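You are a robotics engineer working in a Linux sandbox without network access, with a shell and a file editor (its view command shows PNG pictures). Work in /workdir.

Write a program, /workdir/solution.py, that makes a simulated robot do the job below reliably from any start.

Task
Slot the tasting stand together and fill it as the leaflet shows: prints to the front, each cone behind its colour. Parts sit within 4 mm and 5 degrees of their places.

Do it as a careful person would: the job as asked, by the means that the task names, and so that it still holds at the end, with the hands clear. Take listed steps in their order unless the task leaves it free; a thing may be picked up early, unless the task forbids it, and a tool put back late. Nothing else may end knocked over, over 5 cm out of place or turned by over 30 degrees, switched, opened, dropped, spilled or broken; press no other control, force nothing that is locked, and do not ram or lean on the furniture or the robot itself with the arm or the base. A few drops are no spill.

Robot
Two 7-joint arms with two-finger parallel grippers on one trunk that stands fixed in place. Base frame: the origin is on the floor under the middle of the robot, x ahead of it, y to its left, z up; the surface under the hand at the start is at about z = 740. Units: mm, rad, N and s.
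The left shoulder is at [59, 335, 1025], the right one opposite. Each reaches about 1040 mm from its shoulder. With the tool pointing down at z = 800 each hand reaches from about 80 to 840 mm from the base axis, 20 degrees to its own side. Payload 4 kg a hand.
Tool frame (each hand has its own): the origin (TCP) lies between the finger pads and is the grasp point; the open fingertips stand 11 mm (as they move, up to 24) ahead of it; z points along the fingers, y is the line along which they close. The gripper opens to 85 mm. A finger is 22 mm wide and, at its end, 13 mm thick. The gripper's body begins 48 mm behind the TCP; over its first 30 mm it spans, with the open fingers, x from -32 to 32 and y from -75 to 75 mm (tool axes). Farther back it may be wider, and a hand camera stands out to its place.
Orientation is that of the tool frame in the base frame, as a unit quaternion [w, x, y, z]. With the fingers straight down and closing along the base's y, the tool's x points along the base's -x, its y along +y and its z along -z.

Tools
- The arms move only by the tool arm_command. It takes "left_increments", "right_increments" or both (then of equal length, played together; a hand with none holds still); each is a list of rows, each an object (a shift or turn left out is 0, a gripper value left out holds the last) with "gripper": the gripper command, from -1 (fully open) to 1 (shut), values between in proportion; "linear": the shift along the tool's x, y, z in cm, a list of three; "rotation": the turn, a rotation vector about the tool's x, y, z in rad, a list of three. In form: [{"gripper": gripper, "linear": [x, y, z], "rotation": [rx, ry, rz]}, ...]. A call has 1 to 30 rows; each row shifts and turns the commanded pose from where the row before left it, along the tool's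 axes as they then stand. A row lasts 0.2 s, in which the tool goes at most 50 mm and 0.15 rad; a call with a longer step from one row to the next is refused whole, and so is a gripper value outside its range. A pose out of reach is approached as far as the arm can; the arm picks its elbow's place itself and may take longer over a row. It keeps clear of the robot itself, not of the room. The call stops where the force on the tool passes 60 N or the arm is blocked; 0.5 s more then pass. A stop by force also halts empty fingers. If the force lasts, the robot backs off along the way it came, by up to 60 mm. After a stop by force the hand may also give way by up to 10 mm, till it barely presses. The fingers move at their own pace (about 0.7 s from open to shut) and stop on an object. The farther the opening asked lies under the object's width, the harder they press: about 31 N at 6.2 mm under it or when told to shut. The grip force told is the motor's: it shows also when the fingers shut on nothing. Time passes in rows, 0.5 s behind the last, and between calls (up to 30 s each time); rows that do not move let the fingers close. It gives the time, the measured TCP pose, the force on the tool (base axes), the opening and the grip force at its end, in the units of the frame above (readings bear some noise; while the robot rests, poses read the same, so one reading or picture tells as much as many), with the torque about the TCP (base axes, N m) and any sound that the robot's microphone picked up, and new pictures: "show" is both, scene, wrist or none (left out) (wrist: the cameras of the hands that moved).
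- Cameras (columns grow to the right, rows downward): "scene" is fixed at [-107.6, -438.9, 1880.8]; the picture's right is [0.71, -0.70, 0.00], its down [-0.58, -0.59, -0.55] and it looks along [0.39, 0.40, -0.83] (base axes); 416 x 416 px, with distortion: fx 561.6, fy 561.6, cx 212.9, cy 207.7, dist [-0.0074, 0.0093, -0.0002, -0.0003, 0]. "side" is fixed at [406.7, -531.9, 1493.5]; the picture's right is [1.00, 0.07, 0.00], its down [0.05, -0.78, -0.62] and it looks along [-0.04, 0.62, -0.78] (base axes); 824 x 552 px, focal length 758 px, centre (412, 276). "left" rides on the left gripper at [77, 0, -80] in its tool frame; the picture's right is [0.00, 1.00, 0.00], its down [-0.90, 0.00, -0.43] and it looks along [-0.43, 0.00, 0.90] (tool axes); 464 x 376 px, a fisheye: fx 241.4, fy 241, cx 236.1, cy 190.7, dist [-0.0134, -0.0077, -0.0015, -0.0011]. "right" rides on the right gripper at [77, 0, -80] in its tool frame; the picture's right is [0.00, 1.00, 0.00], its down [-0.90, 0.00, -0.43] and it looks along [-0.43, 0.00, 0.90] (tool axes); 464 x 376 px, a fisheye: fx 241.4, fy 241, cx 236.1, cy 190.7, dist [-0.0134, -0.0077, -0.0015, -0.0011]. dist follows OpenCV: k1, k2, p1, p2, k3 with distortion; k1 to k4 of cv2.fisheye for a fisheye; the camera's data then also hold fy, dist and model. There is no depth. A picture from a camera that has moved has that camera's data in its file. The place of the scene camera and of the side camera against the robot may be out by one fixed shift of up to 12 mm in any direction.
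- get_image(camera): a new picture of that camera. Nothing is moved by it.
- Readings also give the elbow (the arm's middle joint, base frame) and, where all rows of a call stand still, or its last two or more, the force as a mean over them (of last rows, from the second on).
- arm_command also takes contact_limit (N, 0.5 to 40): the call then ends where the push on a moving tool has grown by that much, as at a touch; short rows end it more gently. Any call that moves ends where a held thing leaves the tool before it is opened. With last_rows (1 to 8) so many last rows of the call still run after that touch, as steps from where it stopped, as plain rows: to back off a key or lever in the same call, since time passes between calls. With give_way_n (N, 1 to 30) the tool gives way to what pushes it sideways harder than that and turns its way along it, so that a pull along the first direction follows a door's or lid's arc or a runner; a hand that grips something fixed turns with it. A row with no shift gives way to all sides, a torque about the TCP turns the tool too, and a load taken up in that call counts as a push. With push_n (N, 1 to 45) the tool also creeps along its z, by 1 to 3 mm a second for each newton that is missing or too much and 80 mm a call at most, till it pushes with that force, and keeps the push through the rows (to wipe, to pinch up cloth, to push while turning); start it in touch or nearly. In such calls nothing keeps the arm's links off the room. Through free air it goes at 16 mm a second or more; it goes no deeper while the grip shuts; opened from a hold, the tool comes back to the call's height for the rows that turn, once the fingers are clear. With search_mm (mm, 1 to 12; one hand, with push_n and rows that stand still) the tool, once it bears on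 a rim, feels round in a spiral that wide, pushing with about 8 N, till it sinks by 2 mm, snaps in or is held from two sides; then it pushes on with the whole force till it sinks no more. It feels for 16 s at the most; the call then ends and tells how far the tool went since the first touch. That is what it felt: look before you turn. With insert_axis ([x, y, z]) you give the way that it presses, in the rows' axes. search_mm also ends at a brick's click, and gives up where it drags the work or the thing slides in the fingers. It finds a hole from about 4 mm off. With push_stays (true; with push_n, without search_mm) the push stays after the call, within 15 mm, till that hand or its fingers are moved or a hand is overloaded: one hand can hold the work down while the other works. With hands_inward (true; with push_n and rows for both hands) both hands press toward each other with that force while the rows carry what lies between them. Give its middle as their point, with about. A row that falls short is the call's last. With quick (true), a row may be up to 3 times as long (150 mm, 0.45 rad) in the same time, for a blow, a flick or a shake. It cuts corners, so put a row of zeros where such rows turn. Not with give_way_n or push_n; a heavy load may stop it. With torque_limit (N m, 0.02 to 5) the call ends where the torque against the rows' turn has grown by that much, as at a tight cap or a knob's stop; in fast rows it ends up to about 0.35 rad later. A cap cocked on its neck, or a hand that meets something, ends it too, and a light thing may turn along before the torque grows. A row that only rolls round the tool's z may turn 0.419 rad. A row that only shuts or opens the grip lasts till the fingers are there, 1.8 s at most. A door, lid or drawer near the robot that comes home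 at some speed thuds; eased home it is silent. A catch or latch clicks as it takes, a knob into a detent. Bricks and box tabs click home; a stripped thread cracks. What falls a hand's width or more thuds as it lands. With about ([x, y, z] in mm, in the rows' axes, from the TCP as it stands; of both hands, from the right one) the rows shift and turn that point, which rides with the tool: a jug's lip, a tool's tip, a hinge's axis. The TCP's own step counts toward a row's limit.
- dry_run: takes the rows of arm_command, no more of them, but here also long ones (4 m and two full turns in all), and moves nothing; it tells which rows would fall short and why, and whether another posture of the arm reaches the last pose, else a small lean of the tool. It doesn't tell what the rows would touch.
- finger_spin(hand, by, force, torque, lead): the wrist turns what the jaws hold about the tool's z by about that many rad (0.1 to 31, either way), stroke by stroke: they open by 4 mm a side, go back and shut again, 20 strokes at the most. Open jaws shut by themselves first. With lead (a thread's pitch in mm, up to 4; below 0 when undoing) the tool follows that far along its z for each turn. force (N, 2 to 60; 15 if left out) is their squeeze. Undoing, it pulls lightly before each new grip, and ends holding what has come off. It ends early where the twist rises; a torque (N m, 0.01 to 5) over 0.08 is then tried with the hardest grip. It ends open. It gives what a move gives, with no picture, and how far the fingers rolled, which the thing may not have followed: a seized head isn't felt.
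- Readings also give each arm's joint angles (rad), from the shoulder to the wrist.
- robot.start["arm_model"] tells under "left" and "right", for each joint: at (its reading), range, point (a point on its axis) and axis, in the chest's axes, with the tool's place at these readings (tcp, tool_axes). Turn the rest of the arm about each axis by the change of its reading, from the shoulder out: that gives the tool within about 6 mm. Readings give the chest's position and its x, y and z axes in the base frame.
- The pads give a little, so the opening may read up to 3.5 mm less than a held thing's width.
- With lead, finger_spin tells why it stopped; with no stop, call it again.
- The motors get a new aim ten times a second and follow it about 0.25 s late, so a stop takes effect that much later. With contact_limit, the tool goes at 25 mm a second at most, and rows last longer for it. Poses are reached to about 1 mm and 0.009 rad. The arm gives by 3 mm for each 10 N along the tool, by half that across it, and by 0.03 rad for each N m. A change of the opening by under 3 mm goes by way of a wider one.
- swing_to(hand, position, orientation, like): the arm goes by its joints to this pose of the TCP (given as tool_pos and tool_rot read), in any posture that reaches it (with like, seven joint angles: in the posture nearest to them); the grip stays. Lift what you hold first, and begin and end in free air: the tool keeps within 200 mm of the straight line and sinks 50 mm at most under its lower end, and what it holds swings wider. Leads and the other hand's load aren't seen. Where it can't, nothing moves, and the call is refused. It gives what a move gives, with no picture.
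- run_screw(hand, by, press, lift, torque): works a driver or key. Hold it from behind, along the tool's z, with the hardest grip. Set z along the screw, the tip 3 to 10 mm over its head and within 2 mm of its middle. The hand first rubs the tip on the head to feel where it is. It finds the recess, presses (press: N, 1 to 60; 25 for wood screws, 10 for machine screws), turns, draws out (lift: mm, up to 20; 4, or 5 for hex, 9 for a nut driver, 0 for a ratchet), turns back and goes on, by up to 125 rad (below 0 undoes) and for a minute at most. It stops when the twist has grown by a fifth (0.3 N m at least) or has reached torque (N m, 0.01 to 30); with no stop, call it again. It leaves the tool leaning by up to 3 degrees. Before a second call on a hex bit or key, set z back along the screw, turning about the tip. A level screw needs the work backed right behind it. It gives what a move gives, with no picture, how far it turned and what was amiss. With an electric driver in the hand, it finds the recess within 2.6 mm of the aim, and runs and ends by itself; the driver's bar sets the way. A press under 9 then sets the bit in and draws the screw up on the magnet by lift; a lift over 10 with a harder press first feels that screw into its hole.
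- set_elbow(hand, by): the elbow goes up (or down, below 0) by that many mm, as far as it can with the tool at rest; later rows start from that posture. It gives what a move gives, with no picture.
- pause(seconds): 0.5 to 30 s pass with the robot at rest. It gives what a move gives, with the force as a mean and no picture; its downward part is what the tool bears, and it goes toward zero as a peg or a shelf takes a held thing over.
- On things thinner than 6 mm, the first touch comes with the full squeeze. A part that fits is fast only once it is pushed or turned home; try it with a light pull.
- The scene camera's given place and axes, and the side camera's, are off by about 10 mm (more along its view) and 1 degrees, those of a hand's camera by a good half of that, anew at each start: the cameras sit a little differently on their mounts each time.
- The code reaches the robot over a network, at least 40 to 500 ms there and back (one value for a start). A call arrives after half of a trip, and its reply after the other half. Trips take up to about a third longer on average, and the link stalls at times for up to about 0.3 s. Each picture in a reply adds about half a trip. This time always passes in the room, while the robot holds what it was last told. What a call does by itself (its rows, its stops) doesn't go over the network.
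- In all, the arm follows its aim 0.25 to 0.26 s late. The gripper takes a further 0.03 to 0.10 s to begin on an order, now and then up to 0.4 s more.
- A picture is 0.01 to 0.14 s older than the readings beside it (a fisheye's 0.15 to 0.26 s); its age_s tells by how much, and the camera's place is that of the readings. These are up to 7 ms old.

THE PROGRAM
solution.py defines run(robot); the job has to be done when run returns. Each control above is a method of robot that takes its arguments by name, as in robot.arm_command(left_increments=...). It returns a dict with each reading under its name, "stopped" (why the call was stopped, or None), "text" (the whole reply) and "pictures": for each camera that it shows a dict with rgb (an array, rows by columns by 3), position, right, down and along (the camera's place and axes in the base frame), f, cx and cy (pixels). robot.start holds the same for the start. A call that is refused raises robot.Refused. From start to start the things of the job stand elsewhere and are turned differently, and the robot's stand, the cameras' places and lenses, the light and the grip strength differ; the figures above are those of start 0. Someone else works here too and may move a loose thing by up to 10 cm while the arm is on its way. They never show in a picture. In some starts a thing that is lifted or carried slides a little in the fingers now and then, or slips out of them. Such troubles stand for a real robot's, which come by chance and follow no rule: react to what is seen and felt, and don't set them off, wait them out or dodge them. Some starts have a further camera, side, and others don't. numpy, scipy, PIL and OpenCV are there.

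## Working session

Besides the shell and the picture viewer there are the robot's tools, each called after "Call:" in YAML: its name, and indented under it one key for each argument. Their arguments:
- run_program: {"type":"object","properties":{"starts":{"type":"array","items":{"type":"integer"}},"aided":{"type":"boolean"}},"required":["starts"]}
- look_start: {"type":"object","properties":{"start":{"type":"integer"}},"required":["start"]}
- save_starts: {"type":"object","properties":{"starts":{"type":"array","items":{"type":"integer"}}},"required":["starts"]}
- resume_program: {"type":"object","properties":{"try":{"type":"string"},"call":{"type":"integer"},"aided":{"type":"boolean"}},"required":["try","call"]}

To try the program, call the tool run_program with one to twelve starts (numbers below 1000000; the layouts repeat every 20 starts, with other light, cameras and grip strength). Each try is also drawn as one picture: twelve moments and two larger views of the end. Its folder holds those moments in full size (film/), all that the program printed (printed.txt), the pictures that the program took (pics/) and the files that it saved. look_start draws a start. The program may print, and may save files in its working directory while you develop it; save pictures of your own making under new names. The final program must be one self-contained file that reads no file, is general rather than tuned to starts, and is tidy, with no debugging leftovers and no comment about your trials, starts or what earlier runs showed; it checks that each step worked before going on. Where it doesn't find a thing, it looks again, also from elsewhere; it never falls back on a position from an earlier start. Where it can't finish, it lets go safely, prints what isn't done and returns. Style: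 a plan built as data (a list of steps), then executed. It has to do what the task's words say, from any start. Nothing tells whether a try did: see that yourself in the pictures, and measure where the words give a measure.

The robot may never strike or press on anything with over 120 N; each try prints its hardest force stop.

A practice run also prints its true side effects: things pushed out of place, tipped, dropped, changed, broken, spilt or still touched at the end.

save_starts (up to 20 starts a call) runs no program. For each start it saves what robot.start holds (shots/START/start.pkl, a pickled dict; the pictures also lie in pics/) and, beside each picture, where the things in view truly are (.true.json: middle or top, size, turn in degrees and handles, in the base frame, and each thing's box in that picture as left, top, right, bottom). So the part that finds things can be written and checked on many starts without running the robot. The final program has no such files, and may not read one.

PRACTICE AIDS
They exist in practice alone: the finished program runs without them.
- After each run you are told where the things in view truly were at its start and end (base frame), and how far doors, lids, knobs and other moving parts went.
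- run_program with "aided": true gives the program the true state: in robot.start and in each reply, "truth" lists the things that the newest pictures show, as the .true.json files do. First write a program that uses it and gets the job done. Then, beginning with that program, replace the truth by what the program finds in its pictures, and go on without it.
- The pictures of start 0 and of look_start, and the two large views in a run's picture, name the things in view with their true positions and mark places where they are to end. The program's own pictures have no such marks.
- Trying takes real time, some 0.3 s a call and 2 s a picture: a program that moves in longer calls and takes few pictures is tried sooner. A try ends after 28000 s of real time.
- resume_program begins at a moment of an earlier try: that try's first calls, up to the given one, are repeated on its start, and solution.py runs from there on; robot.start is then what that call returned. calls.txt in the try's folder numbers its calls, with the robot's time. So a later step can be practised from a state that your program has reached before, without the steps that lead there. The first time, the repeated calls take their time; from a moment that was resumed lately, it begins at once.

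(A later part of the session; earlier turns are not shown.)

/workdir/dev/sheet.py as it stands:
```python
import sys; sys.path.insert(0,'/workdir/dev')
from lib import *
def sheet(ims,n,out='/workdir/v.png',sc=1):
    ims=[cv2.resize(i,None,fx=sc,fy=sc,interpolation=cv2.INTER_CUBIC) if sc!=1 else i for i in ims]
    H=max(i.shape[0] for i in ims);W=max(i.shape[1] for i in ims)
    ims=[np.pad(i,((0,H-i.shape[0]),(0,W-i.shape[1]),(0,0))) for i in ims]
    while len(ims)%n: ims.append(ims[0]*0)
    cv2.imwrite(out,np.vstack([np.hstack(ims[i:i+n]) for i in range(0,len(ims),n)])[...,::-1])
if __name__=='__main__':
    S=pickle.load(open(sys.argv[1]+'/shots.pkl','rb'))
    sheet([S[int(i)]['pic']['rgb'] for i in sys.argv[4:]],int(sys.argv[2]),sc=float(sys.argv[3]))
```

Call:
run_program:
  starts: [20,30,37,25,140,1203,5516,77419,300011,482,910026,6667]

```text
start 20: the program ran to its end; ended at 570 s after 213 calls; force stops 0; side effects: none; picture: runs/016_start20/film.png
truly, at the start (base frame, mm): stand plinth middle [402.0, -10.0, 752.0], turned -92.0 degrees; side board middle [447.0, 304.0, 795.0], turned -75.0 degrees; side board middle [487.0, 315.0, 795.0], turned -75.0 degrees; label rail middle [406.0, 293.0, 771.0], turned -75.0 degrees; sign board middle [528.0, 326.0, 813.0], turned -75.0 degrees; cone shelf middle [261.0, 316.0, 757.0], turned -86.0 degrees; red sample cone middle [451.0, -218.0, 806.0], turned -83.0 degrees; yellow sample cone middle [300.0, -237.0, 806.0], turned -83.0 degrees; green sample cone middle [526.0, -209.0, 806.0], turned -83.0 degrees; blue sample cone middle [375.0, -228.0, 806.0], turned -83.0 degrees; toothpick pot middle [529.0, -5.0, 769.0], turned -116.0 degrees; cone carrier middle [413.0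, -223.0, 782.0], turned -83.0 degrees; leaflet middle [697.0, -15.0, 873.0], turned -92.0 degrees; board rest middle [467.0, 309.0, 752.0], turned -75.0 degrees; shelf rest middle [261.0, 316.0, 747.0], turned -86.0 degrees; cover knob middle [506.0, 500.0, 753.0], turned 90.0 degrees
truly, at the end (base frame, mm): stand plinth middle [402.0, -10.0, 752.0], turned -92.0 degrees; side board middle [418.0, -125.0, 798.0], turned -1.0 degrees; side board middle [423.0, 105.0, 798.0], turned -1.0 degrees; label rail middle [343.0, 275.0, 743.0], turned -81.0 degrees; sign board middle [528.0, 326.0, 813.0], turned -75.0 degrees; cone shelf middle [259.0, 316.0, 757.0], turned -85.0 degrees; red sample cone middle [451.0, -218.0, 806.0], turned -83.0 degrees; yellow sample cone middle [300.0, -237.0, 806.0], turned -83.0 degrees; green sample cone middle [526.0, -209.0, 806.0], turned -83.0 degrees; blue sample cone middle [375.0, -228.0, 806.0], turned -83.0 degrees; toothpick pot middle [529.0, -5.0, 769.0], turned -116.0 degrees; press arm middle [466.0, -595.0, 827.0], turned -90.0 degrees; pink snack pot middle [280.0, 610.0, 765.0], turned -88.0 degrees; red snack pot middle [280.0, 722.0, 765.0], turned -87.0 degrees; cloth cover middle [466.0, -610.0, 798.0], turned -90.0 degrees; teal snack pot middle [393.0, 609.0, 765.0], turned -94.0 degrees
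Stopped: the label rail isn't where it was.
Not in place: label rail, cone shelf, sign board, red cone, green cone, yellow cone, blue cone, toothpick pot.

start 30: the program ran to its end; ended at 957 s after 362 calls; force stops 0; side effects: none; picture: runs/016_start30/film.png
truly, at the start (base frame, mm): stand plinth middle [524.0, -116.0, 752.0], turned -88.0 degrees; side board middle [478.0, 198.0, 795.0], turned -104.0 degrees; side board middle [519.0, 187.0, 795.0], turned -104.0 degrees; label rail middle [437.0, 208.0, 771.0], turned -104.0 degrees; sign board middle [560.0, 177.0, 813.0], turned -104.0 degrees; cone shelf middle [322.0, 119.0, 757.0], turned -96.0 degrees; red sample cone middle [485.0, -361.0, 806.0], turned -83.0 degrees; yellow sample cone middle [334.0, -379.0, 806.0], turned -83.0 degrees; green sample cone middle [561.0, -353.0, 806.0], turned -83.0 degrees; blue sample cone middle [410.0, -370.0, 806.0], turned -83.0 degrees; toothpick pot middle [349.0, -165.0, 769.0], turned 141.0 degrees; cone carrier middle [447.0, -366.0, 782.0], turned -83.0 degrees; board rest middle [499.0, 192.0, 752.0], turned -104.0 degrees; shelf rest middle [322.0, 119.0, 747.0], turned -96.0 degrees; leaflet middle [744.0, -107.0, 873.0], turned -92.0 degrees; burnt heating bar middle [336.0, -545.0, 756.0], turned -90.0 degrees
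truly, at the end (base frame, mm): stand plinth middle [524.0, -116.0, 752.0], turned -88.0 degrees; side board middle [547.0, -230.0, 798.0], turned -178.0 degrees; side board middle [539.0, -1.0, 798.0], turned 2.0 degrees; label rail middle [493.0, -117.0, 824.0], turned -88.0 degrees; sign board middle [593.0, -114.0, 866.0], turned -88.0 degrees; cone shelf middle [543.0, -115.0, 842.0], turned -88.0 degrees; red sample cone middle [541.0, -36.0, 826.0], turned 46.0 degrees; yellow sample cone middle [543.0, -88.0, 826.0], turned 107.0 degrees; green sample cone middle [544.0, -141.0, 826.0], turned 46.0 degrees; blue sample cone middle [546.0, -194.0, 826.0], turned 33.0 degrees; toothpick pot middle [460.0, -188.0, 777.0], turned -9.0 degrees; red snack pot middle [330.0, 623.0, 765.0], turned -87.0 degrees; burnt heating bar middle [336.0, -545.0, 756.0], turned -90.0 degrees; blue snack pot middle [330.0, 734.0, 765.0], turned -94.0 degrees; press arm middle [516.0, -695.0, 827.0], turned -90.0 degrees; pink snack pot middle [330.0, 510.0, 765.0], turned -88.0 degrees
The stand is built and filled.

start 37: the program ran to its end; ended at 1022 s after 374 calls; force stops 0; side effects: none; picture: runs/016_start37/film.png
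truly, at the start (base frame, mm): stand plinth middle [458.0, -7.0, 752.0], turned -89.0 degrees; side board middle [418.0, 291.0, 795.0], turned -93.0 degrees; side board middle [460.0, 288.0, 795.0], turned -93.0 degrees; label rail middle [376.0, 293.0, 771.0], turned -93.0 degrees; sign board middle [502.0, 286.0, 813.0], turned -93.0 degrees; cone shelf middle [259.0, 257.0, 757.0], turned -97.0 degrees; red sample cone middle [412.0, -252.0, 806.0], turned -107.0 degrees; yellow sample cone middle [266.0, -208.0, 806.0], turned -107.0 degrees; green sample cone middle [484.0, -274.0, 806.0], turned -107.0 degrees; blue sample cone middle [339.0, -230.0, 806.0], turned -107.0 degrees; toothpick pot middle [328.0, 75.0, 769.0], turned -49.0 degrees; board rest middle [439.0, 289.0, 752.0], turned -93.0 degrees; cone carrier middle [375.0, -241.0, 782.0], turned -107.0 degrees; leaflet middle [676.0, -28.0, 873.0], turned -89.0 degrees; shelf rest middle [259.0, 257.0, 747.0], turned -97.0 degrees; cover knob middle [506.0, 500.0, 753.0], turned 90.0 degrees
truly, at the end (base frame, mm): stand plinth middle [457.0, -6.0, 752.0], turned -88.0 degrees; side board middle [479.0, -121.0, 798.0], turned -178.0 degrees; side board middle [473.0, 109.0, 798.0], turned 2.0 degrees; label rail middle [425.0, -7.0, 824.0], turned -88.0 degrees; sign board middle [526.0, -4.0, 866.0], turned -88.0 degrees; cone shelf middle [476.0, -5.0, 842.0], turned -88.0 degrees; red sample cone middle [474.0, 74.0, 826.0], turned 76.0 degrees; yellow sample cone middle [475.0, 21.0, 826.0], turned -89.0 degrees; green sample cone middle [476.0, -32.0, 826.0], turned -89.0 degrees; blue sample cone middle [478.0, -85.0, 826.0], turned -29.0 degrees; toothpick pot middle [393.0, -78.0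, 777.0], turned -107.0 degrees; press arm middle [466.0, -595.0, 827.0], turned -90.0 degrees; pink snack pot middle [280.0, 610.0, 765.0], turned -88.0 degrees; cloth cover middle [466.0, -610.0, 798.0], turned -90.0 degrees; red snack pot middle [280.0, 723.0, 765.0], turned -87.0 degrees; teal snack pot middle [393.0, 610.0, 765.0], turned -94.0 degrees
The stand is built and filled.

start 25: the program ran to its end; ended at 1055 s after 350 calls; force stops 0; side effects: none; picture: runs/016_start25/film.png
truly, at the start (base frame, mm): stand plinth middle [580.0, -11.0, 752.0], turned -88.0 degrees; side board middle [516.0, 288.0, 795.0], turned -82.0 degrees; side board middle [557.0, 294.0, 795.0], turned -82.0 degrees; label rail middle [474.0, 282.0, 771.0], turned -82.0 degrees; sign board middle [599.0, 300.0, 813.0], turned -82.0 degrees; cone shelf middle [370.0, 212.0, 757.0], turned -101.0 degrees; red sample cone middle [568.0, -278.0, 806.0], turned -96.0 degrees; yellow sample cone middle [417.0, -263.0, 806.0], turned -96.0 degrees; green sample cone middle [644.0, -285.0, 806.0], turned -96.0 degrees; blue sample cone middle [492.0, -270.0, 806.0], turned -96.0 degrees; toothpick pot middle [432.0, -51.0, 769.0], turned 36.0 degrees; cone carrier middle [530.0, -274.0, 782.0], turned -96.0 degrees; shelf rest middle [370.0, 212.0, 747.0], turned -101.0 degrees; board rest middle [537.0, 291.0, 752.0], turned -82.0 degrees; burnt heating bar middle [386.0, -445.0, 756.0], turned -90.0 degrees; card rest middle [386.0, -445.0, 746.0], turned -90.0 degrees
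truly, at the end (base frame, mm): stand plinth middle [580.0, -11.0, 752.0], turned -88.0 degrees; side board middle [603.0, -125.0, 798.0], turned 2.0 degrees; side board middle [594.0, 105.0, 798.0], turned 2.0 degrees; label rail middle [549.0, -12.0, 824.0], turned -88.0 degrees; sign board middle [648.0, -8.0, 866.0], turned -88.0 degrees; cone shelf middle [599.0, -10.0, 842.0], turned -88.0 degrees; red sample cone middle [596.0, 70.0, 826.0], turned -73.0 degrees; yellow sample cone middle [598.0, 17.0, 826.0], turned 152.0 degrees; green sample cone middle [600.0, -36.0, 826.0], turned -88.0 degrees; blue sample cone middle [602.0, -89.0, 826.0], turned -102.0 degrees; toothpick pot middle [519.0, -84.0, 777.0], turned -172.0 degrees; pink snack pot middle [380.0, 610.0, 765.0], turned -88.0 degrees; red snack pot middle [380.0, 723.0, 765.0], turned -87.0 degrees; red scrap tray middle [389.0, -725.0, 751.0], turned -90.0 degrees; seed jar middle [421.0, 500.0, 763.0], turned -90.0 degrees; press arm middle [566.0, -595.0, 827.0], turned -90.0 degrees
The stand is built and filled.

start 140: the program ran to its end; ended at 1107 s after 373 calls; force stops 0; side effects: none; picture: runs/016_start140/film.png
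truly, at the start (base frame, mm): stand plinth middle [402.0, -9.0, 752.0], turned -92.0 degrees; side board middle [446.0, 304.0, 795.0], turned -75.0 degrees; side board middle [487.0, 315.0, 795.0], turned -75.0 degrees; label rail middle [406.0, 293.0, 771.0], turned -75.0 degrees; sign board middle [528.0, 326.0, 813.0], turned -75.0 degrees; cone shelf middle [260.0, 316.0, 757.0], turned -86.0 degrees; red sample cone middle [451.0, -218.0, 806.0], turned -83.0 degrees; yellow sample cone middle [300.0, -237.0, 806.0], turned -83.0 degrees; green sample cone middle [526.0, -209.0, 806.0], turned -83.0 degrees; blue sample cone middle [375.0, -227.0, 806.0], turned -83.0 degrees; toothpick pot middle [529.0, -5.0, 769.0], turned -116.0 degrees; leaflet middle [697.0, -14.0, 873.0], turned -92.0 degrees; cone carrier middle [413.0, -223.0, 782.0], turned -83.0 degrees; board rest middle [467.0, 310.0, 752.0], turned -75.0 degrees; shelf rest middle [260.0, 316.0, 747.0], turned -86.0 degrees; cover knob middle [506.0, 500.0, 753.0], turned 90.0 degrees
truly, at the end (base frame, mm): stand plinth middle [402.0, -9.0, 752.0], turned -92.0 degrees; side board middle [417.0, -125.0, 798.0], turned -2.0 degrees; side board middle [424.0, 105.0, 798.0], turned 178.0 degrees; label rail middle [370.0, -8.0, 824.0], turned -92.0 degrees; sign board middle [470.0, -11.0, 866.0], turned -92.0 degrees; cone shelf middle [421.0, -9.0, 842.0], turned -92.0 degrees; red sample cone middle [423.0, 70.0, 826.0], turned 13.0 degrees; yellow sample cone middle [422.0, 17.0, 826.0], turned -106.0 degrees; green sample cone middle [420.0, -35.0, 826.0], turned 13.0 degrees; blue sample cone middle [419.0, -88.0, 826.0], turned 0.0 degrees; toothpick pot middle [334.0, -77.0, 777.0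], turned 48.0 degrees; press arm middle [466.0, -595.0, 827.0], turned -90.0 degrees; pink snack pot middle [280.0, 610.0, 765.0], turned -88.0 degrees; red snack pot middle [280.0, 723.0, 765.0], turned -87.0 degrees; teal snack pot middle [393.0, 610.0, 765.0], turned -94.0 degrees; cloth cover middle [466.0, -610.0, 798.0], turned -90.0 degrees
The stand is built and filled.

start 1203: the program ran to its end; ended at 775 s after 322 calls; force stops 0; side effects: none; picture: runs/016_start1203/film.png
truly, at the start (base frame, mm): stand plinth middle [580.0, -62.0, 752.0], turned -86.0 degrees; side board middle [571.0, 259.0, 795.0], turned -83.0 degrees; side board middle [612.0, 265.0, 795.0], turned -83.0 degrees; label rail middle [529.0, 254.0, 771.0], turned -83.0 degrees; sign board middle [654.0, 270.0, 813.0], turned -83.0 degrees; cone shelf middle [429.0, 227.0, 757.0], turned -87.0 degrees; red sample cone middle [596.0, -308.0, 806.0], turned -98.0 degrees; yellow sample cone middle [446.0, -288.0, 806.0], turned -98.0 degrees; green sample cone middle [672.0, -318.0, 806.0], turned -98.0 degrees; blue sample cone middle [521.0, -298.0, 806.0], turned -98.0 degrees; toothpick pot middle [391.0, -54.0, 769.0], turned -167.0 degrees; cone carrier middle [559.0, -303.0, 782.0], turned -98.0 degrees; burnt heating bar middle [436.0, -495.0, 756.0], turned -90.0 degrees; shelf rest middle [429.0, 227.0, 747.0], turned -87.0 degrees; card rest middle [436.0, -495.0, 746.0], turned -90.0 degrees; thumb nut middle [616.0, -544.0, 803.0], turned -90.0 degrees
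truly, at the end (base frame, mm): stand plinth middle [580.0, -63.0, 752.0], turned -86.0 degrees; side board middle [607.0, -176.0, 798.0], turned 4.0 degrees; side board middle [591.0, 53.0, 798.0], turned 4.0 degrees; label rail middle [549.0, -65.0, 824.0], turned -86.0 degrees; sign board middle [649.0, -58.0, 866.0], turned -86.0 degrees; cone shelf middle [599.0, -61.0, 842.0], turned -86.0 degrees; red sample cone middle [594.0, 18.0, 826.0], turned -71.0 degrees; yellow sample cone middle [597.0, -34.0, 826.0], turned -72.0 degrees; green sample cone middle [601.0, -87.0, 826.0], turned -116.0 degrees; blue sample cone middle [606.0, -139.0, 825.0], turned -109.0 degrees; toothpick pot middle [520.0, -138.0, 777.0], turned -103.0 degrees; pink snack pot middle [430.0, 560.0, 765.0], turned -88.0 degrees; burnt heating bar middle [436.0, -495.0, 756.0], turned -90.0 degrees; red scrap tray middle [439.0, -775.0, 751.0], turned -90.0 degrees; card rest middle [436.0, -495.0, 746.0], turned -90.0 degrees; press arm middle [616.0, -645.0, 827.0], turned -90.0 degrees
The stand is built and filled.

start 5516: the program ran to its end; ended at 892 s after 349 calls; force stops 0; side effects: none; picture: runs/016_start5516/film.png
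truly, at the start (base frame, mm): stand plinth middle [594.0, -20.0, 752.0], turned -32.0 degrees; side board middle [613.0, 311.0, 795.0], turned -81.0 degrees; side board middle [654.0, 318.0, 795.0], turned -81.0 degrees; label rail middle [571.0, 304.0, 771.0], turned -81.0 degrees; sign board middle [696.0, 325.0, 813.0], turned -81.0 degrees; cone shelf middle [473.0, 292.0, 757.0], turned -89.0 degrees; red sample cone middle [625.0, -245.0, 806.0], turned -90.0 degrees; yellow sample cone middle [473.0, -245.0, 806.0], turned -90.0 degrees; green sample cone middle [701.0, -245.0, 806.0], turned -90.0 degrees; blue sample cone middle [549.0, -245.0, 806.0], turned -90.0 degrees; toothpick pot middle [445.0, -342.0, 769.0], turned -176.0 degrees; cone carrier middle [587.0, -245.0, 782.0], turned -90.0 degrees; burnt heating bar middle [486.0, -445.0, 756.0], turned -90.0 degrees; shelf rest middle [473.0, 292.0, 747.0], turned -89.0 degrees; card rest middle [486.0, -445.0, 746.0], turned -90.0 degrees; thumb nut middle [666.0, -494.0, 803.0], turned -90.0 degrees
truly, at the end (base frame, mm): stand plinth middle [594.0, -20.0, 752.0], turned -32.0 degrees; side board middle [702.0, -65.0, 798.0], turned -122.0 degrees; side board middle [506.0, 57.0, 798.0], turned 58.0 degrees; label rail middle [578.0, -46.0, 824.0], turned -32.0 degrees; sign board middle [630.0, 39.0, 866.0], turned -32.0 degrees; cone shelf middle [604.0, -4.0, 842.0], turned -32.0 degrees; red sample cone middle [536.0, 37.0, 826.0], turned 74.0 degrees; yellow sample cone middle [581.0, 9.0, 826.0], turned 90.0 degrees; green sample cone middle [627.0, -18.0, 826.0], turned -2.0 degrees; blue sample cone middle [672.0, -47.0, 826.0], turned 28.0 degrees; toothpick pot middle [620.0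, -113.0, 777.0], turned -28.0 degrees; pink snack pot middle [480.0, 610.0, 765.0], turned -88.0 degrees; red snack pot middle [480.0, 723.0, 765.0], turned -87.0 degrees; red scrap tray middle [489.0, -725.0, 751.0], turned -90.0 degrees; seed jar middle [521.0, 500.0, 763.0], turned -90.0 degrees; blue snack pot middle [480.0, 834.0, 765.0], turned -94.0 degrees
The stand is built and filled.

start 77419: the program ran to its end; ended at 888 s after 338 calls; force stops 0; side effects: none; picture: runs/016_start77419/film.png
truly, at the start (base frame, mm): stand plinth middle [538.0, -20.0, 752.0], turned -90.0 degrees; side board middle [534.0, 323.0, 795.0], turned -90.0 degrees; side board middle [576.0, 323.0, 795.0], turned -90.0 degrees; label rail middle [492.0, 324.0, 771.0], turned -90.0 degrees; sign board middle [618.0, 323.0, 813.0], turned -90.0 degrees; cone shelf middle [362.0, 299.0, 757.0], turned -95.0 degrees; red sample cone middle [523.0, -271.0, 806.0], turned -92.0 degrees; yellow sample cone middle [371.0, -264.0, 806.0], turned -92.0 degrees; green sample cone middle [599.0, -274.0, 806.0], turned -92.0 degrees; blue sample cone middle [447.0, -268.0, 806.0], turned -92.0 degrees; toothpick pot middle [653.0, -192.0, 769.0], turned -179.0 degrees; cone carrier middle [485.0, -269.0, 782.0], turned -92.0 degrees; board rest middle [555.0, 323.0, 752.0], turned -90.0 degrees; shelf rest middle [362.0, 299.0, 747.0], turned -95.0 degrees; leaflet middle [796.0, -26.0, 873.0], turned -90.0 degrees; burnt heating bar middle [386.0, -445.0, 756.0], turned -90.0 degrees
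truly, at the end (base frame, mm): stand plinth middle [538.0, -20.0, 752.0], turned -90.0 degrees; side board middle [556.0, -135.0, 798.0], turned -180.0 degrees; side board middle [556.0, 95.0, 798.0], turned -180.0 degrees; label rail middle [506.0, -20.0, 824.0], turned -90.0 degrees; sign board middle [606.0, -20.0, 866.0], turned -90.0 degrees; cone shelf middle [555.0, -20.0, 842.0], turned 90.0 degrees; red sample cone middle [555.0, 60.0, 826.0], turned -30.0 degrees; yellow sample cone middle [555.0, 8.0, 826.0], turned 15.0 degrees; green sample cone middle [555.0, -47.0, 826.0], turned 15.0 degrees; blue sample cone middle [556.0, -100.0, 826.0], turned 45.0 degrees; toothpick pot middle [472.0, -90.0, 777.0], turned 123.0 degrees; pink snack pot middle [380.0, 610.0, 765.0], turned -88.0 degrees; red snack pot middle [380.0, 723.0, 765.0], turned -87.0 degrees; red scrap tray middle [389.0, -725.0, 751.0], turned -90.0 degrees; seed jar middle [421.0, 500.0, 763.0], turned -90.0 degrees; press arm middle [566.0, -595.0, 827.0], turned -90.0 degrees
The stand is built and filled.

start 300011: the program ran to its end; ended at 879 s after 338 calls; force stops 0; side effects: none; picture: runs/016_start300011/film.png
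truly, at the start (base frame, mm): stand plinth middle [414.0, -80.0, 752.0], turned 146.0 degrees; side board middle [437.0, 246.0, 795.0], turned -100.0 degrees; side board middle [478.0, 239.0, 795.0], turned -100.0 degrees; label rail middle [395.0, 253.0, 771.0], turned -100.0 degrees; sign board middle [520.0, 232.0, 813.0], turned -100.0 degrees; cone shelf middle [271.0, 249.0, 757.0], turned -86.0 degrees; red sample cone middle [439.0, -285.0, 806.0], turned -90.0 degrees; yellow sample cone middle [287.0, -285.0, 806.0], turned -90.0 degrees; green sample cone middle [515.0, -285.0, 806.0], turned -90.0 degrees; blue sample cone middle [363.0, -285.0, 806.0], turned -90.0 degrees; toothpick pot middle [399.0, -414.0, 769.0], turned -33.0 degrees; cone carrier middle [401.0, -285.0, 782.0], turned -90.0 degrees; press arm middle [466.0, -645.0, 827.0], turned -90.0 degrees; board rest middle [458.0, 243.0, 752.0], turned -100.0 degrees; cloth cover middle [466.0, -660.0, 798.0], turned -90.0 degrees; grey press body middle [462.0, -640.0, 789.0], turned -90.0 degrees
truly, at the end (base frame, mm): stand plinth middle [414.0, -80.0, 752.0], turned 146.0 degrees; side board middle [500.0, -159.0, 798.0], turned 56.0 degrees; side board middle [309.0, -30.0, 798.0], turned -124.0 degrees; label rail middle [432.0, -53.0, 824.0], turned 146.0 degrees; sign board middle [376.0, -136.0, 866.0], turned 146.0 degrees; cone shelf middle [404.0, -94.0, 842.0], turned 146.0 degrees; red sample cone middle [469.0, -139.0, 826.0], turned 80.0 degrees; yellow sample cone middle [286.0, -285.0, 806.0], turned -90.0 degrees; green sample cone middle [540.0, -194.0, 790.0], turned 55.0 degrees; blue sample cone middle [362.0, -285.0, 806.0], turned -90.0 degrees; toothpick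 pot middle [399.0, -414.0, 769.0], turned -33.0 degrees; press arm middle [466.0, -645.0, 827.0], turned -90.0 degrees; red snack pot middle [280.0, 673.0, 765.0], turned -87.0 degrees; cloth cover middle [466.0, -660.0, 798.0], turned -90.0 degrees; pink snack pot middle [280.0, 560.0, 765.0], turned -88.0 degrees; teal snack pot middle [393.0, 560.0, 765.0], turned -94.0 degrees
Stopped: the right hand met something.
Not in place: green cone, yellow cone, blue cone, toothpick pot.

start 482: the program ran to its end; ended at 240 s after 81 calls; force stops 0; side effects: none; picture: runs/016_start482/film.png
truly, at the start (base frame, mm): stand plinth middle [403.0, -38.0, 752.0], turned -88.0 degrees; side board middle [416.0, 313.0, 795.0], turned -101.0 degrees; side board middle [458.0, 305.0, 795.0], turned -101.0 degrees; label rail middle [375.0, 320.0, 771.0], turned -101.0 degrees; sign board middle [499.0, 297.0, 813.0], turned -101.0 degrees; cone shelf middle [256.0, 296.0, 757.0], turned -89.0 degrees; red sample cone middle [439.0, -255.0, 806.0], turned -94.0 degrees; yellow sample cone middle [288.0, -244.0, 806.0], turned -94.0 degrees; green sample cone middle [515.0, -261.0, 806.0], turned -94.0 degrees; blue sample cone middle [364.0, -250.0, 806.0], turned -94.0 degrees; toothpick pot middle [274.0, -112.0, 769.0], turned 26.0 degrees; cone carrier middle [402.0, -253.0, 782.0], turned -94.0 degrees; board rest middle [437.0, 309.0, 752.0], turned -101.0 degrees; shelf rest middle [256.0, 296.0, 747.0], turned -89.0 degrees; leaflet middle [679.0, -125.0, 873.0], turned -86.0 degrees; burnt heating bar middle [286.0, -445.0, 756.0], turned -90.0 degrees
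truly, at the end (base frame, mm): stand plinth middle [402.0, -38.0, 752.0], turned -88.0 degrees; side board middle [424.0, -153.0, 798.0], turned 2.0 degrees; side board middle [460.0, 304.0, 796.0], turned -101.0 degrees; label rail middle [375.0, 320.0, 771.0], turned -101.0 degrees; sign board middle [499.0, 297.0, 813.0], turned -101.0 degrees; cone shelf middle [256.0, 296.0, 757.0], turned -89.0 degrees; red sample cone middle [439.0, -255.0, 806.0], turned -94.0 degrees; yellow sample cone middle [288.0, -244.0, 806.0], turned -94.0 degrees; green sample cone middle [515.0, -261.0, 806.0], turned -94.0 degrees; blue sample cone middle [364.0, -250.0, 806.0], turned -94.0 degrees; toothpick pot middle [274.0, -112.0, 769.0], turned 26.0 degrees; press arm middle [466.0, -595.0, 827.0], turned -90.0 degrees; pink snack pot middle [280.0, 610.0, 765.0], turned -88.0 degrees; cloth cover middle [466.0, -610.0, 798.0], turned -90.0 degrees; teal snack pot middle [393.0, 610.0, 765.0], turned -94.0 degrees; red scrap tray middle [289.0, -725.0, 751.0], turned -90.0 degrees
Stopped: no hand can take the rear side board to its place.
Not in place: rear side board, label rail, cone shelf, sign board, red cone, green cone, yellow cone, blue cone, toothpick pot.

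start 910026: the program ran to its end; ended at 1015 s after 378 calls; force stops 0; side effects: none; picture: runs/016_start910026/film.png
truly, at the start (base frame, mm): stand plinth middle [405.0, 36.0, 752.0], turned -96.0 degrees; side board middle [449.0, 365.0, 795.0], turned -79.0 degrees; side board middle [490.0, 373.0, 795.0], turned -79.0 degrees; label rail middle [408.0, 357.0, 771.0], turned -79.0 degrees; sign board middle [532.0, 381.0, 813.0], turned -79.0 degrees; cone shelf middle [302.0, 333.0, 757.0], turned -81.0 degrees; red sample cone middle [448.0, -192.0, 806.0], turned -91.0 degrees; yellow sample cone middle [296.0, -190.0, 806.0], turned -91.0 degrees; green sample cone middle [524.0, -193.0, 806.0], turned -91.0 degrees; blue sample cone middle [372.0, -191.0, 806.0], turned -91.0 degrees; toothpick pot middle [354.0, -287.0, 769.0], turned -110.0 degrees; leaflet middle [685.0, -51.0, 873.0], turned -88.0 degrees; cone carrier middle [410.0, -192.0, 782.0], turned -91.0 degrees; board rest middle [470.0, 369.0, 752.0], turned -79.0 degrees; shelf rest middle [302.0, 333.0, 747.0], turned -81.0 degrees; cover knob middle [506.0, 550.0, 753.0], turned 90.0 degrees
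truly, at the end (base frame, mm): stand plinth middle [405.0, 36.0, 752.0], turned -96.0 degrees; side board middle [412.0, -80.0, 798.0], turned -6.0 degrees; side board middle [434.0, 149.0, 798.0], turned -6.0 degrees; label rail middle [374.0, 39.0, 824.0], turned -96.0 degrees; sign board middle [473.0, 29.0, 866.0], turned -96.0 degrees; cone shelf middle [423.0, 35.0, 842.0], turned -96.0 degrees; red sample cone middle [432.0, 114.0, 826.0], turned -171.0 degrees; yellow sample cone middle [426.0, 61.0, 826.0], turned 98.0 degrees; green sample cone middle [421.0, 8.0, 826.0], turned 9.0 degrees; blue sample cone middle [416.0, -44.0, 826.0], turned -20.0 degrees; toothpick pot middle [332.0, -27.0, 777.0], turned 107.0 degrees; press arm middle [466.0, -545.0, 827.0], turned -90.0 degrees; pink snack pot middle [280.0, 660.0, 765.0], turned -88.0 degrees; seed jar middle [321.0, 550.0, 763.0], turned -90.0 degrees; red scrap tray middle [289.0, -675.0, 751.0], turned -90.0 degrees; teal snack pot middle [393.0, 659.0, 765.0], turned -94.0 degrees
The stand is built and filled.

start 6667: the program ran to its end; ended at 994 s after 355 calls; force stops 0; side effects: none; picture: runs/016_start6667/film.png
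truly, at the start (base frame, mm): stand plinth middle [516.0, 12.0, 752.0], turned -92.0 degrees; side board middle [503.0, 362.0, 795.0], turned -98.0 degrees; side board middle [545.0, 356.0, 795.0], turned -98.0 degrees; label rail middle [462.0, 368.0, 771.0], turned -98.0 degrees; sign board middle [586.0, 350.0, 813.0], turned -98.0 degrees; cone shelf middle [315.0, 297.0, 757.0], turned -99.0 degrees; red sample cone middle [460.0, -223.0, 806.0], turned -85.0 degrees; yellow sample cone middle [309.0, -236.0, 806.0], turned -85.0 degrees; green sample cone middle [536.0, -216.0, 806.0], turned -85.0 degrees; blue sample cone middle [385.0, -230.0, 806.0], turned -85.0 degrees; toothpick pot middle [307.0, -3.0, 769.0], turned -169.0 degrees; cone carrier middle [423.0, -226.0, 782.0], turned -85.0 degrees; board rest middle [524.0, 359.0, 752.0], turned -98.0 degrees; leaflet middle [738.0, 4.0, 873.0], turned -92.0 degrees; shelf rest middle [315.0, 297.0, 747.0], turned -99.0 degrees; burnt heating bar middle [336.0, -395.0, 756.0], turned -90.0 degrees
truly, at the end (base frame, mm): stand plinth middle [517.0, 11.0, 752.0], turned -92.0 degrees; side board middle [531.0, -104.0, 798.0], turned 178.0 degrees; side board middle [539.0, 126.0, 798.0], turned 178.0 degrees; label rail middle [485.0, 13.0, 824.0], turned -92.0 degrees; sign board middle [585.0, 9.0, 866.0], turned -92.0 degrees; cone shelf middle [534.0, 11.0, 842.0], turned -92.0 degrees; red sample cone middle [537.0, 91.0, 826.0], turned -62.0 degrees; yellow sample cone middle [535.0, 38.0, 826.0], turned 44.0 degrees; green sample cone middle [533.0, -15.0, 826.0], turned 13.0 degrees; blue sample cone middle [532.0, -68.0, 826.0], turned -2.0 degrees; toothpick pot middle [449.0, -57.0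, 777.0], turned -36.0 degrees; pink snack pot middle [330.0, 660.0, 765.0], turned -88.0 degrees; red scrap tray middle [339.0, -675.0, 751.0], turned -90.0 degrees; seed jar middle [371.0, 550.0, 763.0], turned -90.0 degrees; press arm middle [516.0, -545.0, 827.0], turned -90.0 degrees; red snack pot middle [330.0, 773.0, 765.0], turned -87.0 degrees
The stand is built and filled.
```

```bash
cd /workdir; cat > dev/ex.sh <<'EOF'
#!/bin/bash
# ex.sh RUN FROM N : log from pattern on, with long runs of fits cut short
sed -n "/$2/,\$p" /workdir/runs/$1*/log.txt | awk '/fit#/{n++; if(n>2) next} /look/{n=0} {print}' | sed -E "s/ T \[[^]]*\]//; s/\{'contact_limit': ([0-9.]+)\}/L\1/; s/arm_c //; s/ q +$//" | cut -c1-${4:-170} | head -$3
EOF
chmod +x dev/ex.sh; for d in runs/016_*; do echo $d $(grep -c short $d/log.txt) $(grep -E "TROUBLE|REFUSED|out of reach|thud" $d/log.txt | cut -c1-70 | head -4| tr '\n' ';'); done; dev/ex.sh 016_start20 "STEP label" 24 260
```

```text
runs/016_start1203 6
runs/016_start140 6 TROUBLE Lost('the front side board slipped out of the hand');
runs/016_start20 2 TROUBLE Lost('the label rail slipped out of the hand');TROUBLE Moved("the label rail isn't where it was");TROUBLE Moved("the label rail isn't where it was");TROUBLE Moved("the label rail isn't where it was");
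runs/016_start25 6
runs/016_start30 6
runs/016_start300011 5 TROUBLE Blocked('the right hand met something');TROUBLE Blocked('the right hand met something');TROUBLE Blocked('the right hand met something');TROUBLE Blocked('the right hand met something');
runs/016_start37 6 TROUBLE Blocked('the fingers met something beside the front side board;
runs/016_start482 1 TROUBLE Blocked('the fingers met something beside the front side board;TROUBLE Trouble('no hand can take the rear side board to its place');TROUBLE Trouble('no hand can take the rear side board to its place');TROUBLE Trouble('no hand can take the rear side board to its place');
runs/016_start5516 7
runs/016_start6667 6 TROUBLE Blocked('the fingers met something beside the front side board;
runs/016_start77419 7
runs/016_start910026 7
STEP label rail
   choice left 1.0 [-0.  0. -1.] 48
#92 270s l 2  [426.4, 104.0, 886.0] F [0.2, -0.3, 0.1] w 23.6 0.0
#93 273s l 13  [406.6, 294.4, 920.8] F [0.6, 0.6, 0.2] w 23.6 0.1 q [-0.5, 0.4, -0.8, 2.0, 0.3, 0.9, 0.9] 
#94 274s l 2  [406.6, 294.3, 920.8] F [-0.2, -0.8, 0.1] w 23.6 0.1
look 29 left [406.2 294.2 920.6|-74.5 t0.7]
  fit#38 label rail [29] [405.9 292.8 746.3|-74.8 t0.4] d [-0.1 -0.3 -0.3  0.1 -0.  -0.1] 0.98/102
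#95 278s l 12 L6 [406.3, 293.2, 842.6] F [-0.1, -0.2, 0.6] w 23.6 0.1 q [-0.4, 0.5, -0.6, 2.1, 0.5, 0.7, 0.7] 
#96 279s l 2  [406.4, 293.2, 842.7] F [-0.1, 0.9, 0.1] w 23.6 0.0
look 30 left [406.3 292.9 842.7|-74.8 t0.4]
  fit#39 label rail [30] [405.7 292.8 746.3|-74.8 t0.3] d [-0.  -0.1 -0.   0.1  0.   0. ] 0.98/95
  fit#40 sign board [30] [527.8 325.8 746.5|-74.8 t0.5] d [-0.  -0.1 -0.   0.2  0.   0. ] 0.94/18
#97 281s l 5 L6 [405.5, 292.5, 823.3] F [0.4, -0.4, 0.4] w 23.6 0.0
#98 282s l 3 L6 [406.6, 293.4, 823.5] F [0.4, 0.2, 0.3] w 23.6 0.0
#99 283s l 3 L6 [405.7, 293.7, 823.5] F [0.0, -0.1, 0.0] w 23.6 0.0
#100 286s l 12 L5 [405.9, 294.0, 794.8] F [-0.7, 0.5, 0.3] w 23.6 0.0 q [-0.3, 0.6, -0.5, 2.2, 0.6, 0.5, 0.6] 
#101 288s l 5  [405.7, 292.9, 795.0] F [-0.1, 0.3, 0.9] w 6.0 30.9
#102 291s l 14 L12 [406.1, 292.9, 840.0] F [-1.3, 1.0, 0.0] w 6.0 30.9 q [-0.4, 0.5, -0.6, 2.1, 0.5, 0.7, 0.7] 
#103 305s r 24  [290.0, -639.4, 1089.9] F [0.0, -0.1, 0.5] w 85.1 0.0 q [-1.0, 0.2, -0.1, 1.5, 0.0, 1.4, 0.0] 
#104 307s l 19  [401.8, 256.0, 961.8] F [0.3, -1.1, -0.8] w 0.0 26.4 q [-0.4, 0.3, -0.8, 1.9, 0.2, 1.0, 0.9] stopped in row 7 (left hand): the held thing left the tool; the commanded pose is now the measured one
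TROUBLE Lost('the label rail slipped out of the hand')
   choice left 1.1 [-0.  0. -1.] 48
#105 309s l 2  [401.8, 256.6, 961.6] F [-0.2, 0.1, 0.6] w 24.1 0.0
#106 310s l 4  [405.7, 293.1, 920.2] F [-0.4, -1.0, 1.6] w 24.1 0.1
```

```bash
cd /workdir; dev/ex.sh 016_start300011 "STEP green" 30 260; echo; dev/ex.sh 016_start482 "STEP rear" 32 200
```

```text
STEP green cone
   choice right 0.0 [ 0.  0. -1.] 45.0
#222 627s r 27  [512.8, -284.3, 919.4] F [0.1, -0.4, -0.5] w 55.8 0.1 q [0.3, 0.5, 0.3, 1.7, -0.2, 1.0, -2.0] 
#223 628s r 2  [512.9, -284.3, 919.5] F [-0.7, 0.1, 0.0] w 55.8 0.1
look 60 right [513.5 -284.6 919.4|-119.9 t0.3]
  fit#137 green cone [60] [514.2 -284.8 755.4|60.0 t0.1] d [ 0.8  0.8 -0.1  0.1  0.   0. ] 0.91/54
#224 630s r 5 L6 [513.4, -285.6, 899.5] F [0.9, -0.3, -0.7] w 55.8 0.0
#225 631s r 2  [513.5, -285.6, 899.7] F [-0.9, 0.8, 0.7] w 55.8 0.0
look 61 right [514.3 -285.8 899.4|-120.4 t0.2]
  fit#138 green cone [61] [514.6 -284.2 755.2|60.0 t0.1] d [ 0.7 -0.1 -0.2  0.  -0.  -0. ] 0.81/54
#226 634s r 5 L6 [514.2, -285.4, 879.0] F [0.6, 1.0, 0.6] w 55.8 0.0
#227 635s r 3 L6 [514.8, -283.0, 879.8] F [-0.4, 0.0, -0.9] w 55.8 0.1
#228 636s r 3 L6 [513.8, -284.8, 880.4] F [-0.3, 0.1, 0.1] w 55.8 0.1
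#229 638s r 3 L6 [513.5, -283.8, 879.3] F [-0.2, -0.5, -0.1] w 55.8 0.0
#230 639s r 3 L6 [514.5, -285.1, 879.6] F [0.5, -0.1, -0.1] w 55.8 0.1
#231 642s r 11 L5 [514.9, -284.9, 853.6] F [-0.2, -0.2, -0.4] w 55.8 0.1 q [0.3, 0.6, 0.2, 1.8, -0.2, 0.8, -2.0] 
#232 645s r 6  [513.9, -283.9, 855.0] F [-0.6, 0.7, 2.7] w 45.5 36.1
#233 650s r 24 L12 [513.2, -283.9, 939.2] F [0.6, -0.7, -0.1] w 45.5 35.6 q [0.3, 0.5, 0.3, 1.6, -0.1, 1.1, -2.1] 
#234 663s l 25  [290.6, 639.5, 1092.3] F [-0.3, 0.4, 0.2] w 85.0 0.2 q [-0.9, 0.2, -0.0, 1.5, 0.0, 1.5, 0.1] 
#235 670s r 30  [384.4, -79.2, 971.3] F [-0.8, -0.1, -0.4] w 44.8 34.2 q [0.4, 0.3, -0.3, 1.7, 0.1, 1.1, 0.2] 
#236 672s r 2  [384.6, -79.2, 971.4] F [-0.2, -0.5, -0.8] w 44.8 34.0
#237 677s l 23  [350.3, 51.6, 1000.7] F [-0.3, 0.6, 0.3] w 85.0 0.1 q [-0.2, 0.1, -0.5, 2.2, -1.0, 0.6, -1.4] 
#238 679s r 2  [384.6, -79.2, 971.4] F [-0.9, -0.6, 0.1] w 44.8 34.1
look 62 right [384.7 -79.8 971.6|56.1 t0.1]
#239 680s l 2  [350.1, 51.5, 1000.7] F [-0.5, -0.2, 0.1] w 85.0 0.2
look 63 left [349.9 52.1 1000.3|105.0 t39.9]
  fit#139 plinth [62, 63] [414.5 -79.9 740.0|145.8 t0.0] d [ 0.4  0.  -0.   0.   0.  -0.2] 0.97/74 0.94/116
  fit#140 green cone [62, 63] [383.6 -80.9 872.6|-124.2 t0.5] d [ 1.9 -0.1  0.5 -0.  -0.7  0. ] 0.23/61 0.33/48
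   off [ 9.5   1.53 23.55  0.02 -6.91  0.06]
#240 684s r 5 L6 [380.9, -82.3, 949.6] F [0.2, -0.5, -0.3] w 44.8 33.9

STEP rear side board
TROUBLE Trouble('no hand can take the rear side board to its place')
#77 224s l 11 L15 [427.7, -153.3, 930.4] F [-0.1, 0.3, -0.2] w 14.2 0.1 q [0.5, 1.1, -1.3, 1.0, 1.1, 1.6, 1.7] 
TROUBLE Trouble('no hand can take the rear side board to its place')
TROUBLE Trouble('no hand can take the rear side board to its place')
TROUBLE Trouble('no hand can take the rear side board to its place')
TROUBLE Trouble('no hand can take the rear side board to its place')
TROUBLE Trouble('no hand can take the rear side board to its place')
TROUBLE Trouble('no hand can take the rear side board to its place')
PRINT Stopped: no hand can take the rear side board to its place.
#78 231s l 30  [286.2, 639.3, 1090.6] F [-0.4, -0.4, 0.3] w 14.2 0.0 q [-1.8, 0.4, -1.3, 1.5, 0.4, 1.5, -0.4] 
#79 232s l 1  [286.2, 639.1, 1090.7] F [0.1, -0.1, 0.8] w 14.2 0.0
#80 236s swing l 0  [286.2, 638.9, 1090.5] F [0.0, 0.5, -0.5] w 14.2 0.1 q [-1.0, 0.2, -0.0, 1.5, 0.0, 1.4, 0.1] 
#81 240s r 15  [291.2, -642.8, 1092.4] F [0.6, -0.4, -0.4] w 85.0 0.1 q [-0.9, 0.2, 0.1, 1.5, -0.0, 1.5, 0.1] 
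PRINT Not in place: rear side board, label rail, cone shelf, sign board, red cone, green cone, yellow cone, blue cone, toothpick pot.
END plinth [401.9 -38.8 740.0|-88.2 t0.0]
END leaflet [584.8 -130.6 740.0|-86.0 t0.0]
END rack [437.6 307.5 739.9|-100.6 t0.2]
END sign board [499.4 296.6 746.1|-100.7 t0.4]
END rear side board [459.2 304.1 746.0|-100.7 t1.5]
END front side board [424.2 -152.8 749.2|1.9 t0.3]
END label rail [375.0 320.0 745.8|-100.7 t0.2]
END cone shelf [255.0 295.9 754.0|90.9 t0.0]
END shelf rest [255.0 295.9 740.0|90.9 t0.0]
END red cone [439.8 -256.0 755.5|175.7 t0.0]
END yellow cone [288.9 -244.5 755.5|175.7 t0.0]
END green cone [515.3 -261.7 755.5|175.7 t0.0]
END blue cone [364.4 -250.3 755.5|175.7 t0.0]
END carrier [402.1 -253.1 740.0|175.7 t0.0]
END toothpick pot [274.2 -113.1 740.9|0.0 t0.5]
END mount left [ 1.16  1.04 -9.83  0.78 -8.86  1.82] [151.27 156.38 157.7 ]
END mount right [-3.04  0.62 -2.14 -6.51 11.49 11.15] [170.76 178.63 179.08]
```

```bash
cd /workdir; dev/ex.sh 016_start140 "STEP front" 200 230 | grep -B7 -A12 "TROUBLE Lost"; echo; dev/ex.sh 016_start300011 "#240 " 50 200
```

```text
#44 157s l 3 L6 [444.8, 303.7, 872.1] F [-0.2, 0.5, 0.1] w 13.6 0.0
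#45 158s l 3 L6 [443.7, 304.8, 871.8] F [-0.5, 0.5, 0.3] w 13.6 0.1
#46 162s l 15 L5 [442.7, 304.8, 834.9] F [1.0, -0.2, 0.3] w 13.6 0.1 q [-0.2, 0.5, -0.3, 2.0, 0.3, 0.7, 1.0] 
#47 165s l 8  [447.2, 302.5, 835.7] F [0.3, 0.1, -0.7] w 5.9 22.1
#48 168s l 10 L12 [446.9, 303.1, 867.4] F [0.1, 0.7, -0.4] w 5.9 22.3 q [-0.2, 0.5, -0.4, 2.0, 0.2, 0.8, 1.0] 
#49 181s r 23  [289.1, -639.8, 1090.9] F [0.0, -0.5, -0.2] w 85.0 0.2 q [-1.1, 0.2, -0.2, 1.5, 0.0, 1.4, 0.0] 
#50 184s l 26  [446.3, 264.7, 1015.7] F [-0.3, -1.7, 0.6] w 0.1 18.5 q [-0.2, 0.3, -0.4, 1.7, 0.1, 1.2, 0.9] stopped in row 8 (left hand): the held thing left the tool; the commanded pose is now the measured one
TROUBLE Lost('the front side board slipped out of the hand')
   choice left 1.8 [ 0.  0. -1.] 56.0
#51 186s l 2  [446.2, 266.5, 1015.6] F [-0.3, 0.2, 0.4] w 13.9 0.1
#52 188s l 6  [447.0, 304.8, 919.1] F [0.1, 0.2, 0.1] w 13.9 0.1
#53 189s l 2  [446.9, 304.7, 919.2] F [0.4, 0.3, -0.1] w 13.9 0.2
look 15 left [446.8 304.6 919.1|-74.7 t0.5]
  fit#22 front side board [15] [447.7 299.6 745.4|105.0 t0.0] d [-4.6  0.  -0.3  0.3 -0.  -0.3] 0.85/141
#54 192s l 6 L6 [448.1, 299.6, 890.7] F [-0.4, 0.0, -0.3] w 13.9 0.0
#55 194s l 2  [448.2, 299.6, 890.8] F [-0.1, -0.4, -0.7] w 13.9 0.0
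look 16 left [448.2 299.4 890.9|-75.1 t0.2]
  fit#23 front side board [16] [448.1 299.1 745.1|105.0 t0.3] d [-0.5 -0.3 -0.4 -0.3  0.   0. ] 0.88/139
  fit#24 label rail [16] [405.4 292.6 745.7|-74.7 t0.1] d [ 0.  -0.2 -0.  -0.2 -0.   0. ] 0.98/54
#56 196s l 5 L6 [447.2, 299.6, 872.2] F [0.0, 0.3, -0.3] w 13.9 0.1

#240 684s r 5 L6 [380.9, -82.3, 949.6] F [0.2, -0.5, -0.3] w 44.8 33.9
#241 686s r 3 L6 [381.3, -79.8, 948.1] F [0.1, 0.4, -0.5] w 44.8 34.1
#242 687s r 2  [381.4, -79.8, 948.1] F [-0.1, 0.9, -0.9] w 44.8 34.6
look 64 right [381.3 -80.4 948.3|56.2 t6.9]
#243 688s l 2  [350.1, 51.5, 1000.7] F [-1.2, -0.8, 0.3] w 85.0 0.0
look 65 left [349.9 52.1 1000.3|105.0 t39.9]
  fit#158 plinth [64, 65] [414.6 -79.7 740.0|145.7 t0.0] d [ 0.  -0.2 -0.   0.   0.  -0. ] 0.96/83 0.95/117
  fit#159 green cone [64, 65] [381.8 -80.2 847.6|-124.1 t0.4] d [ 0.1 -0.  -0.6  0.1  0.1  0. ] 0.45/65 0.55/51
   off [ 0.3  -0.27 -0.92  0.43  0.02  0.15]
#244 692s r 3 L6 [381.0, -79.0, 949.2] F [0.1, 0.2, -0.2] w 44.8 34.1
#245 693s r 3 L6 [381.1, -80.2, 948.1] F [0.6, -0.1, 0.7] w 44.8 34.4
#246 695s r 3 L6 [382.2, -80.0, 949.0] F [0.8, 0.6, -0.5] w 44.8 34.2
#247 696s r 3 L6 [381.2, -80.1, 950.0] F [-0.5, 0.3, 0.8] w 44.8 34.4
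   early 0.0
#248 698s r 10 L6 [381.2, -80.3, 941.0] F [-0.4, -0.4, -0.3] w 44.8 33.6 q [0.4, 0.3, -0.3, 1.9, 0.1, 0.8, 0.2] stopped in row 3 (right hand): touch
TROUBLE Blocked('the right hand met something')
#249 700s r 9  [384.2, -77.4, 968.2] F [-0.3, 0.2, 0.3] w 44.8 34.5 q [0.3, 0.3, -0.4, 1.8, 0.1, 0.9, 0.3] 
#250 702s l 3  [349.4, 50.4, 998.5] F [-0.7, -0.2, 0.6] w 85.0 0.1
#251 703s r 2  [384.2, -77.4, 968.3] F [0.1, 0.2, -0.6] w 44.8 34.6
look 66 right [384.3 -77.9 968.4|56.1 t6.8]
#252 705s l 2  [349.4, 50.4, 998.5] F [-0.5, 0.6, 0.0] w 85.0 0.1
look 67 left [349.1 50.8 998.6|105.0 t39.9]
  fit#177 plinth [66, 67] [414.4 -79.9 740.0|145.7 t0.0] d [ 0.   0.3 -0.   0.   0.  -0. ] 1.00/83 0.95/115
  fit#178 green cone [66, 67] [383.6 -77.6 867.8|-124.1 t0.5] d [ 0.6 -0.   0.2  0.  -0.4  0. ] 0.44/64 0.49/51
   off [-3.03 -0.21 19.31 -0.11 -0.44  0.2 ]
#253 708s r 5 L6 [380.3, -80.4, 951.5] F [1.4, -0.1, -0.3] w 44.8 34.5
#254 710s r 3 L6 [382.3, -81.9, 948.9] F [0.3, 1.0, 0.7] w 44.8 34.6
#255 711s r 2  [382.3, -81.8, 948.9] F [0.2, 0.2, -0.3] w 44.8 34.4
look 68 right [382.5 -82.5 949.1|55.6 t7.4]
#256 712s l 2  [349.5, 50.4, 998.5] F [-0.8, 0.6, -0.2] w 85.0 0.0
look 69 left [349.1 50.8 998.6|105.0 t39.9]
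  fit#196 plinth [68, 69] [414.4 -79.8 740.0|145.8 t0.0] d [ 0.  -0.1 -0.   0.   0.   0. ] 0.98/83 0.97/115
  fit#197 green cone [68, 69] [382.1 -81.6 847.3|-124.6 t0.2] d [ 0.4 -0.1 -1.2  0.1 -0.1  0. ] 0.42/65 0.61/51
   off [ 1.17  0.81 -1.16 -0.13  0.11 -0.33]
#257 716s r 3 L6 [382.1, -80.8, 950.8] F [0.1, 0.0, 0.3] w 44.8 34.3
#258 717s r 3 L6 [381.9, -81.0, 949.6] F [0.7, -0.4, 0.1] w 44.8 34.5
#259 719s r 3 L6 [383.0, -80.6, 950.6] F [0.1, 0.1, 0.1] w 44.8 34.3
#260 720s r 3 L6 [383.0, -80.7, 950.6] F [-1.0, 0.1, -0.8] w 44.8 34.0
   early 0.0
#261 722s r 10 L6 [382.6, -81.0, 941.1] F [0.0, -1.0, 0.5] w 44.8 34.5 q [0.3, 0.3, -0.4, 1.9, 0.1, 0.8, 0.3] stopped in row 3 (right hand): touch
TROUBLE Blocked('the right hand met something')
#262 724s r 8  [380.8, -79.9, 972.7] F [0.1, -0.6, 0.5] w 44.8 34.5
#263 726s l 3  [346.0, 47.4, 1000.7] F [0.8, -0.4, 0.3] w 85.0 0.0
#264 727s r 2  [380.8, -80.0, 972.8] F [0.1, -0.3, -0.7] w 44.8 34.3
look 70 right [381.0 -80.2 973.1|56.2 t7.0]
#265 728s l 2  [346.1, 47.4, 1000.6] F [-0.5, 0.2, -0.8] w 85.0 0.0
look 71 left [346.2 47.8 1000.7|105.0 t39.9]
  fit#215 plinth [70, 71] [414.5 -79.8 740.0|145.8 t0.0] d [-0.1 -0.1 -0.   0.   0.   0. ] 0.98/83 0.99/115
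  fit#216 green cone [70, 71] [380.3 -80.2 872.8|-124.0 t0.6] d [ 0.1 -0.   1.5 -0.1 -0.3  0. ] 0.45/64 0.47/51
   off [ 1.12 -1.54 24.34 -0.03 -0.61  0.22]
```

```bash
cd /workdir; python3 dev/ov.py 016_start20 v31 v33; cp v.png v1.png; python3 dev/ov.py 016_start300011 v62 v63 v64 v65; python3 -c "
import cv2,numpy as np
a=cv2.imread('v1.png')[:530];b=cv2.imread('v.png');cv2.imwrite('v.png',np.vstack([a,b[:530],b[640:1170]]))"
```

```text
(no output)
```

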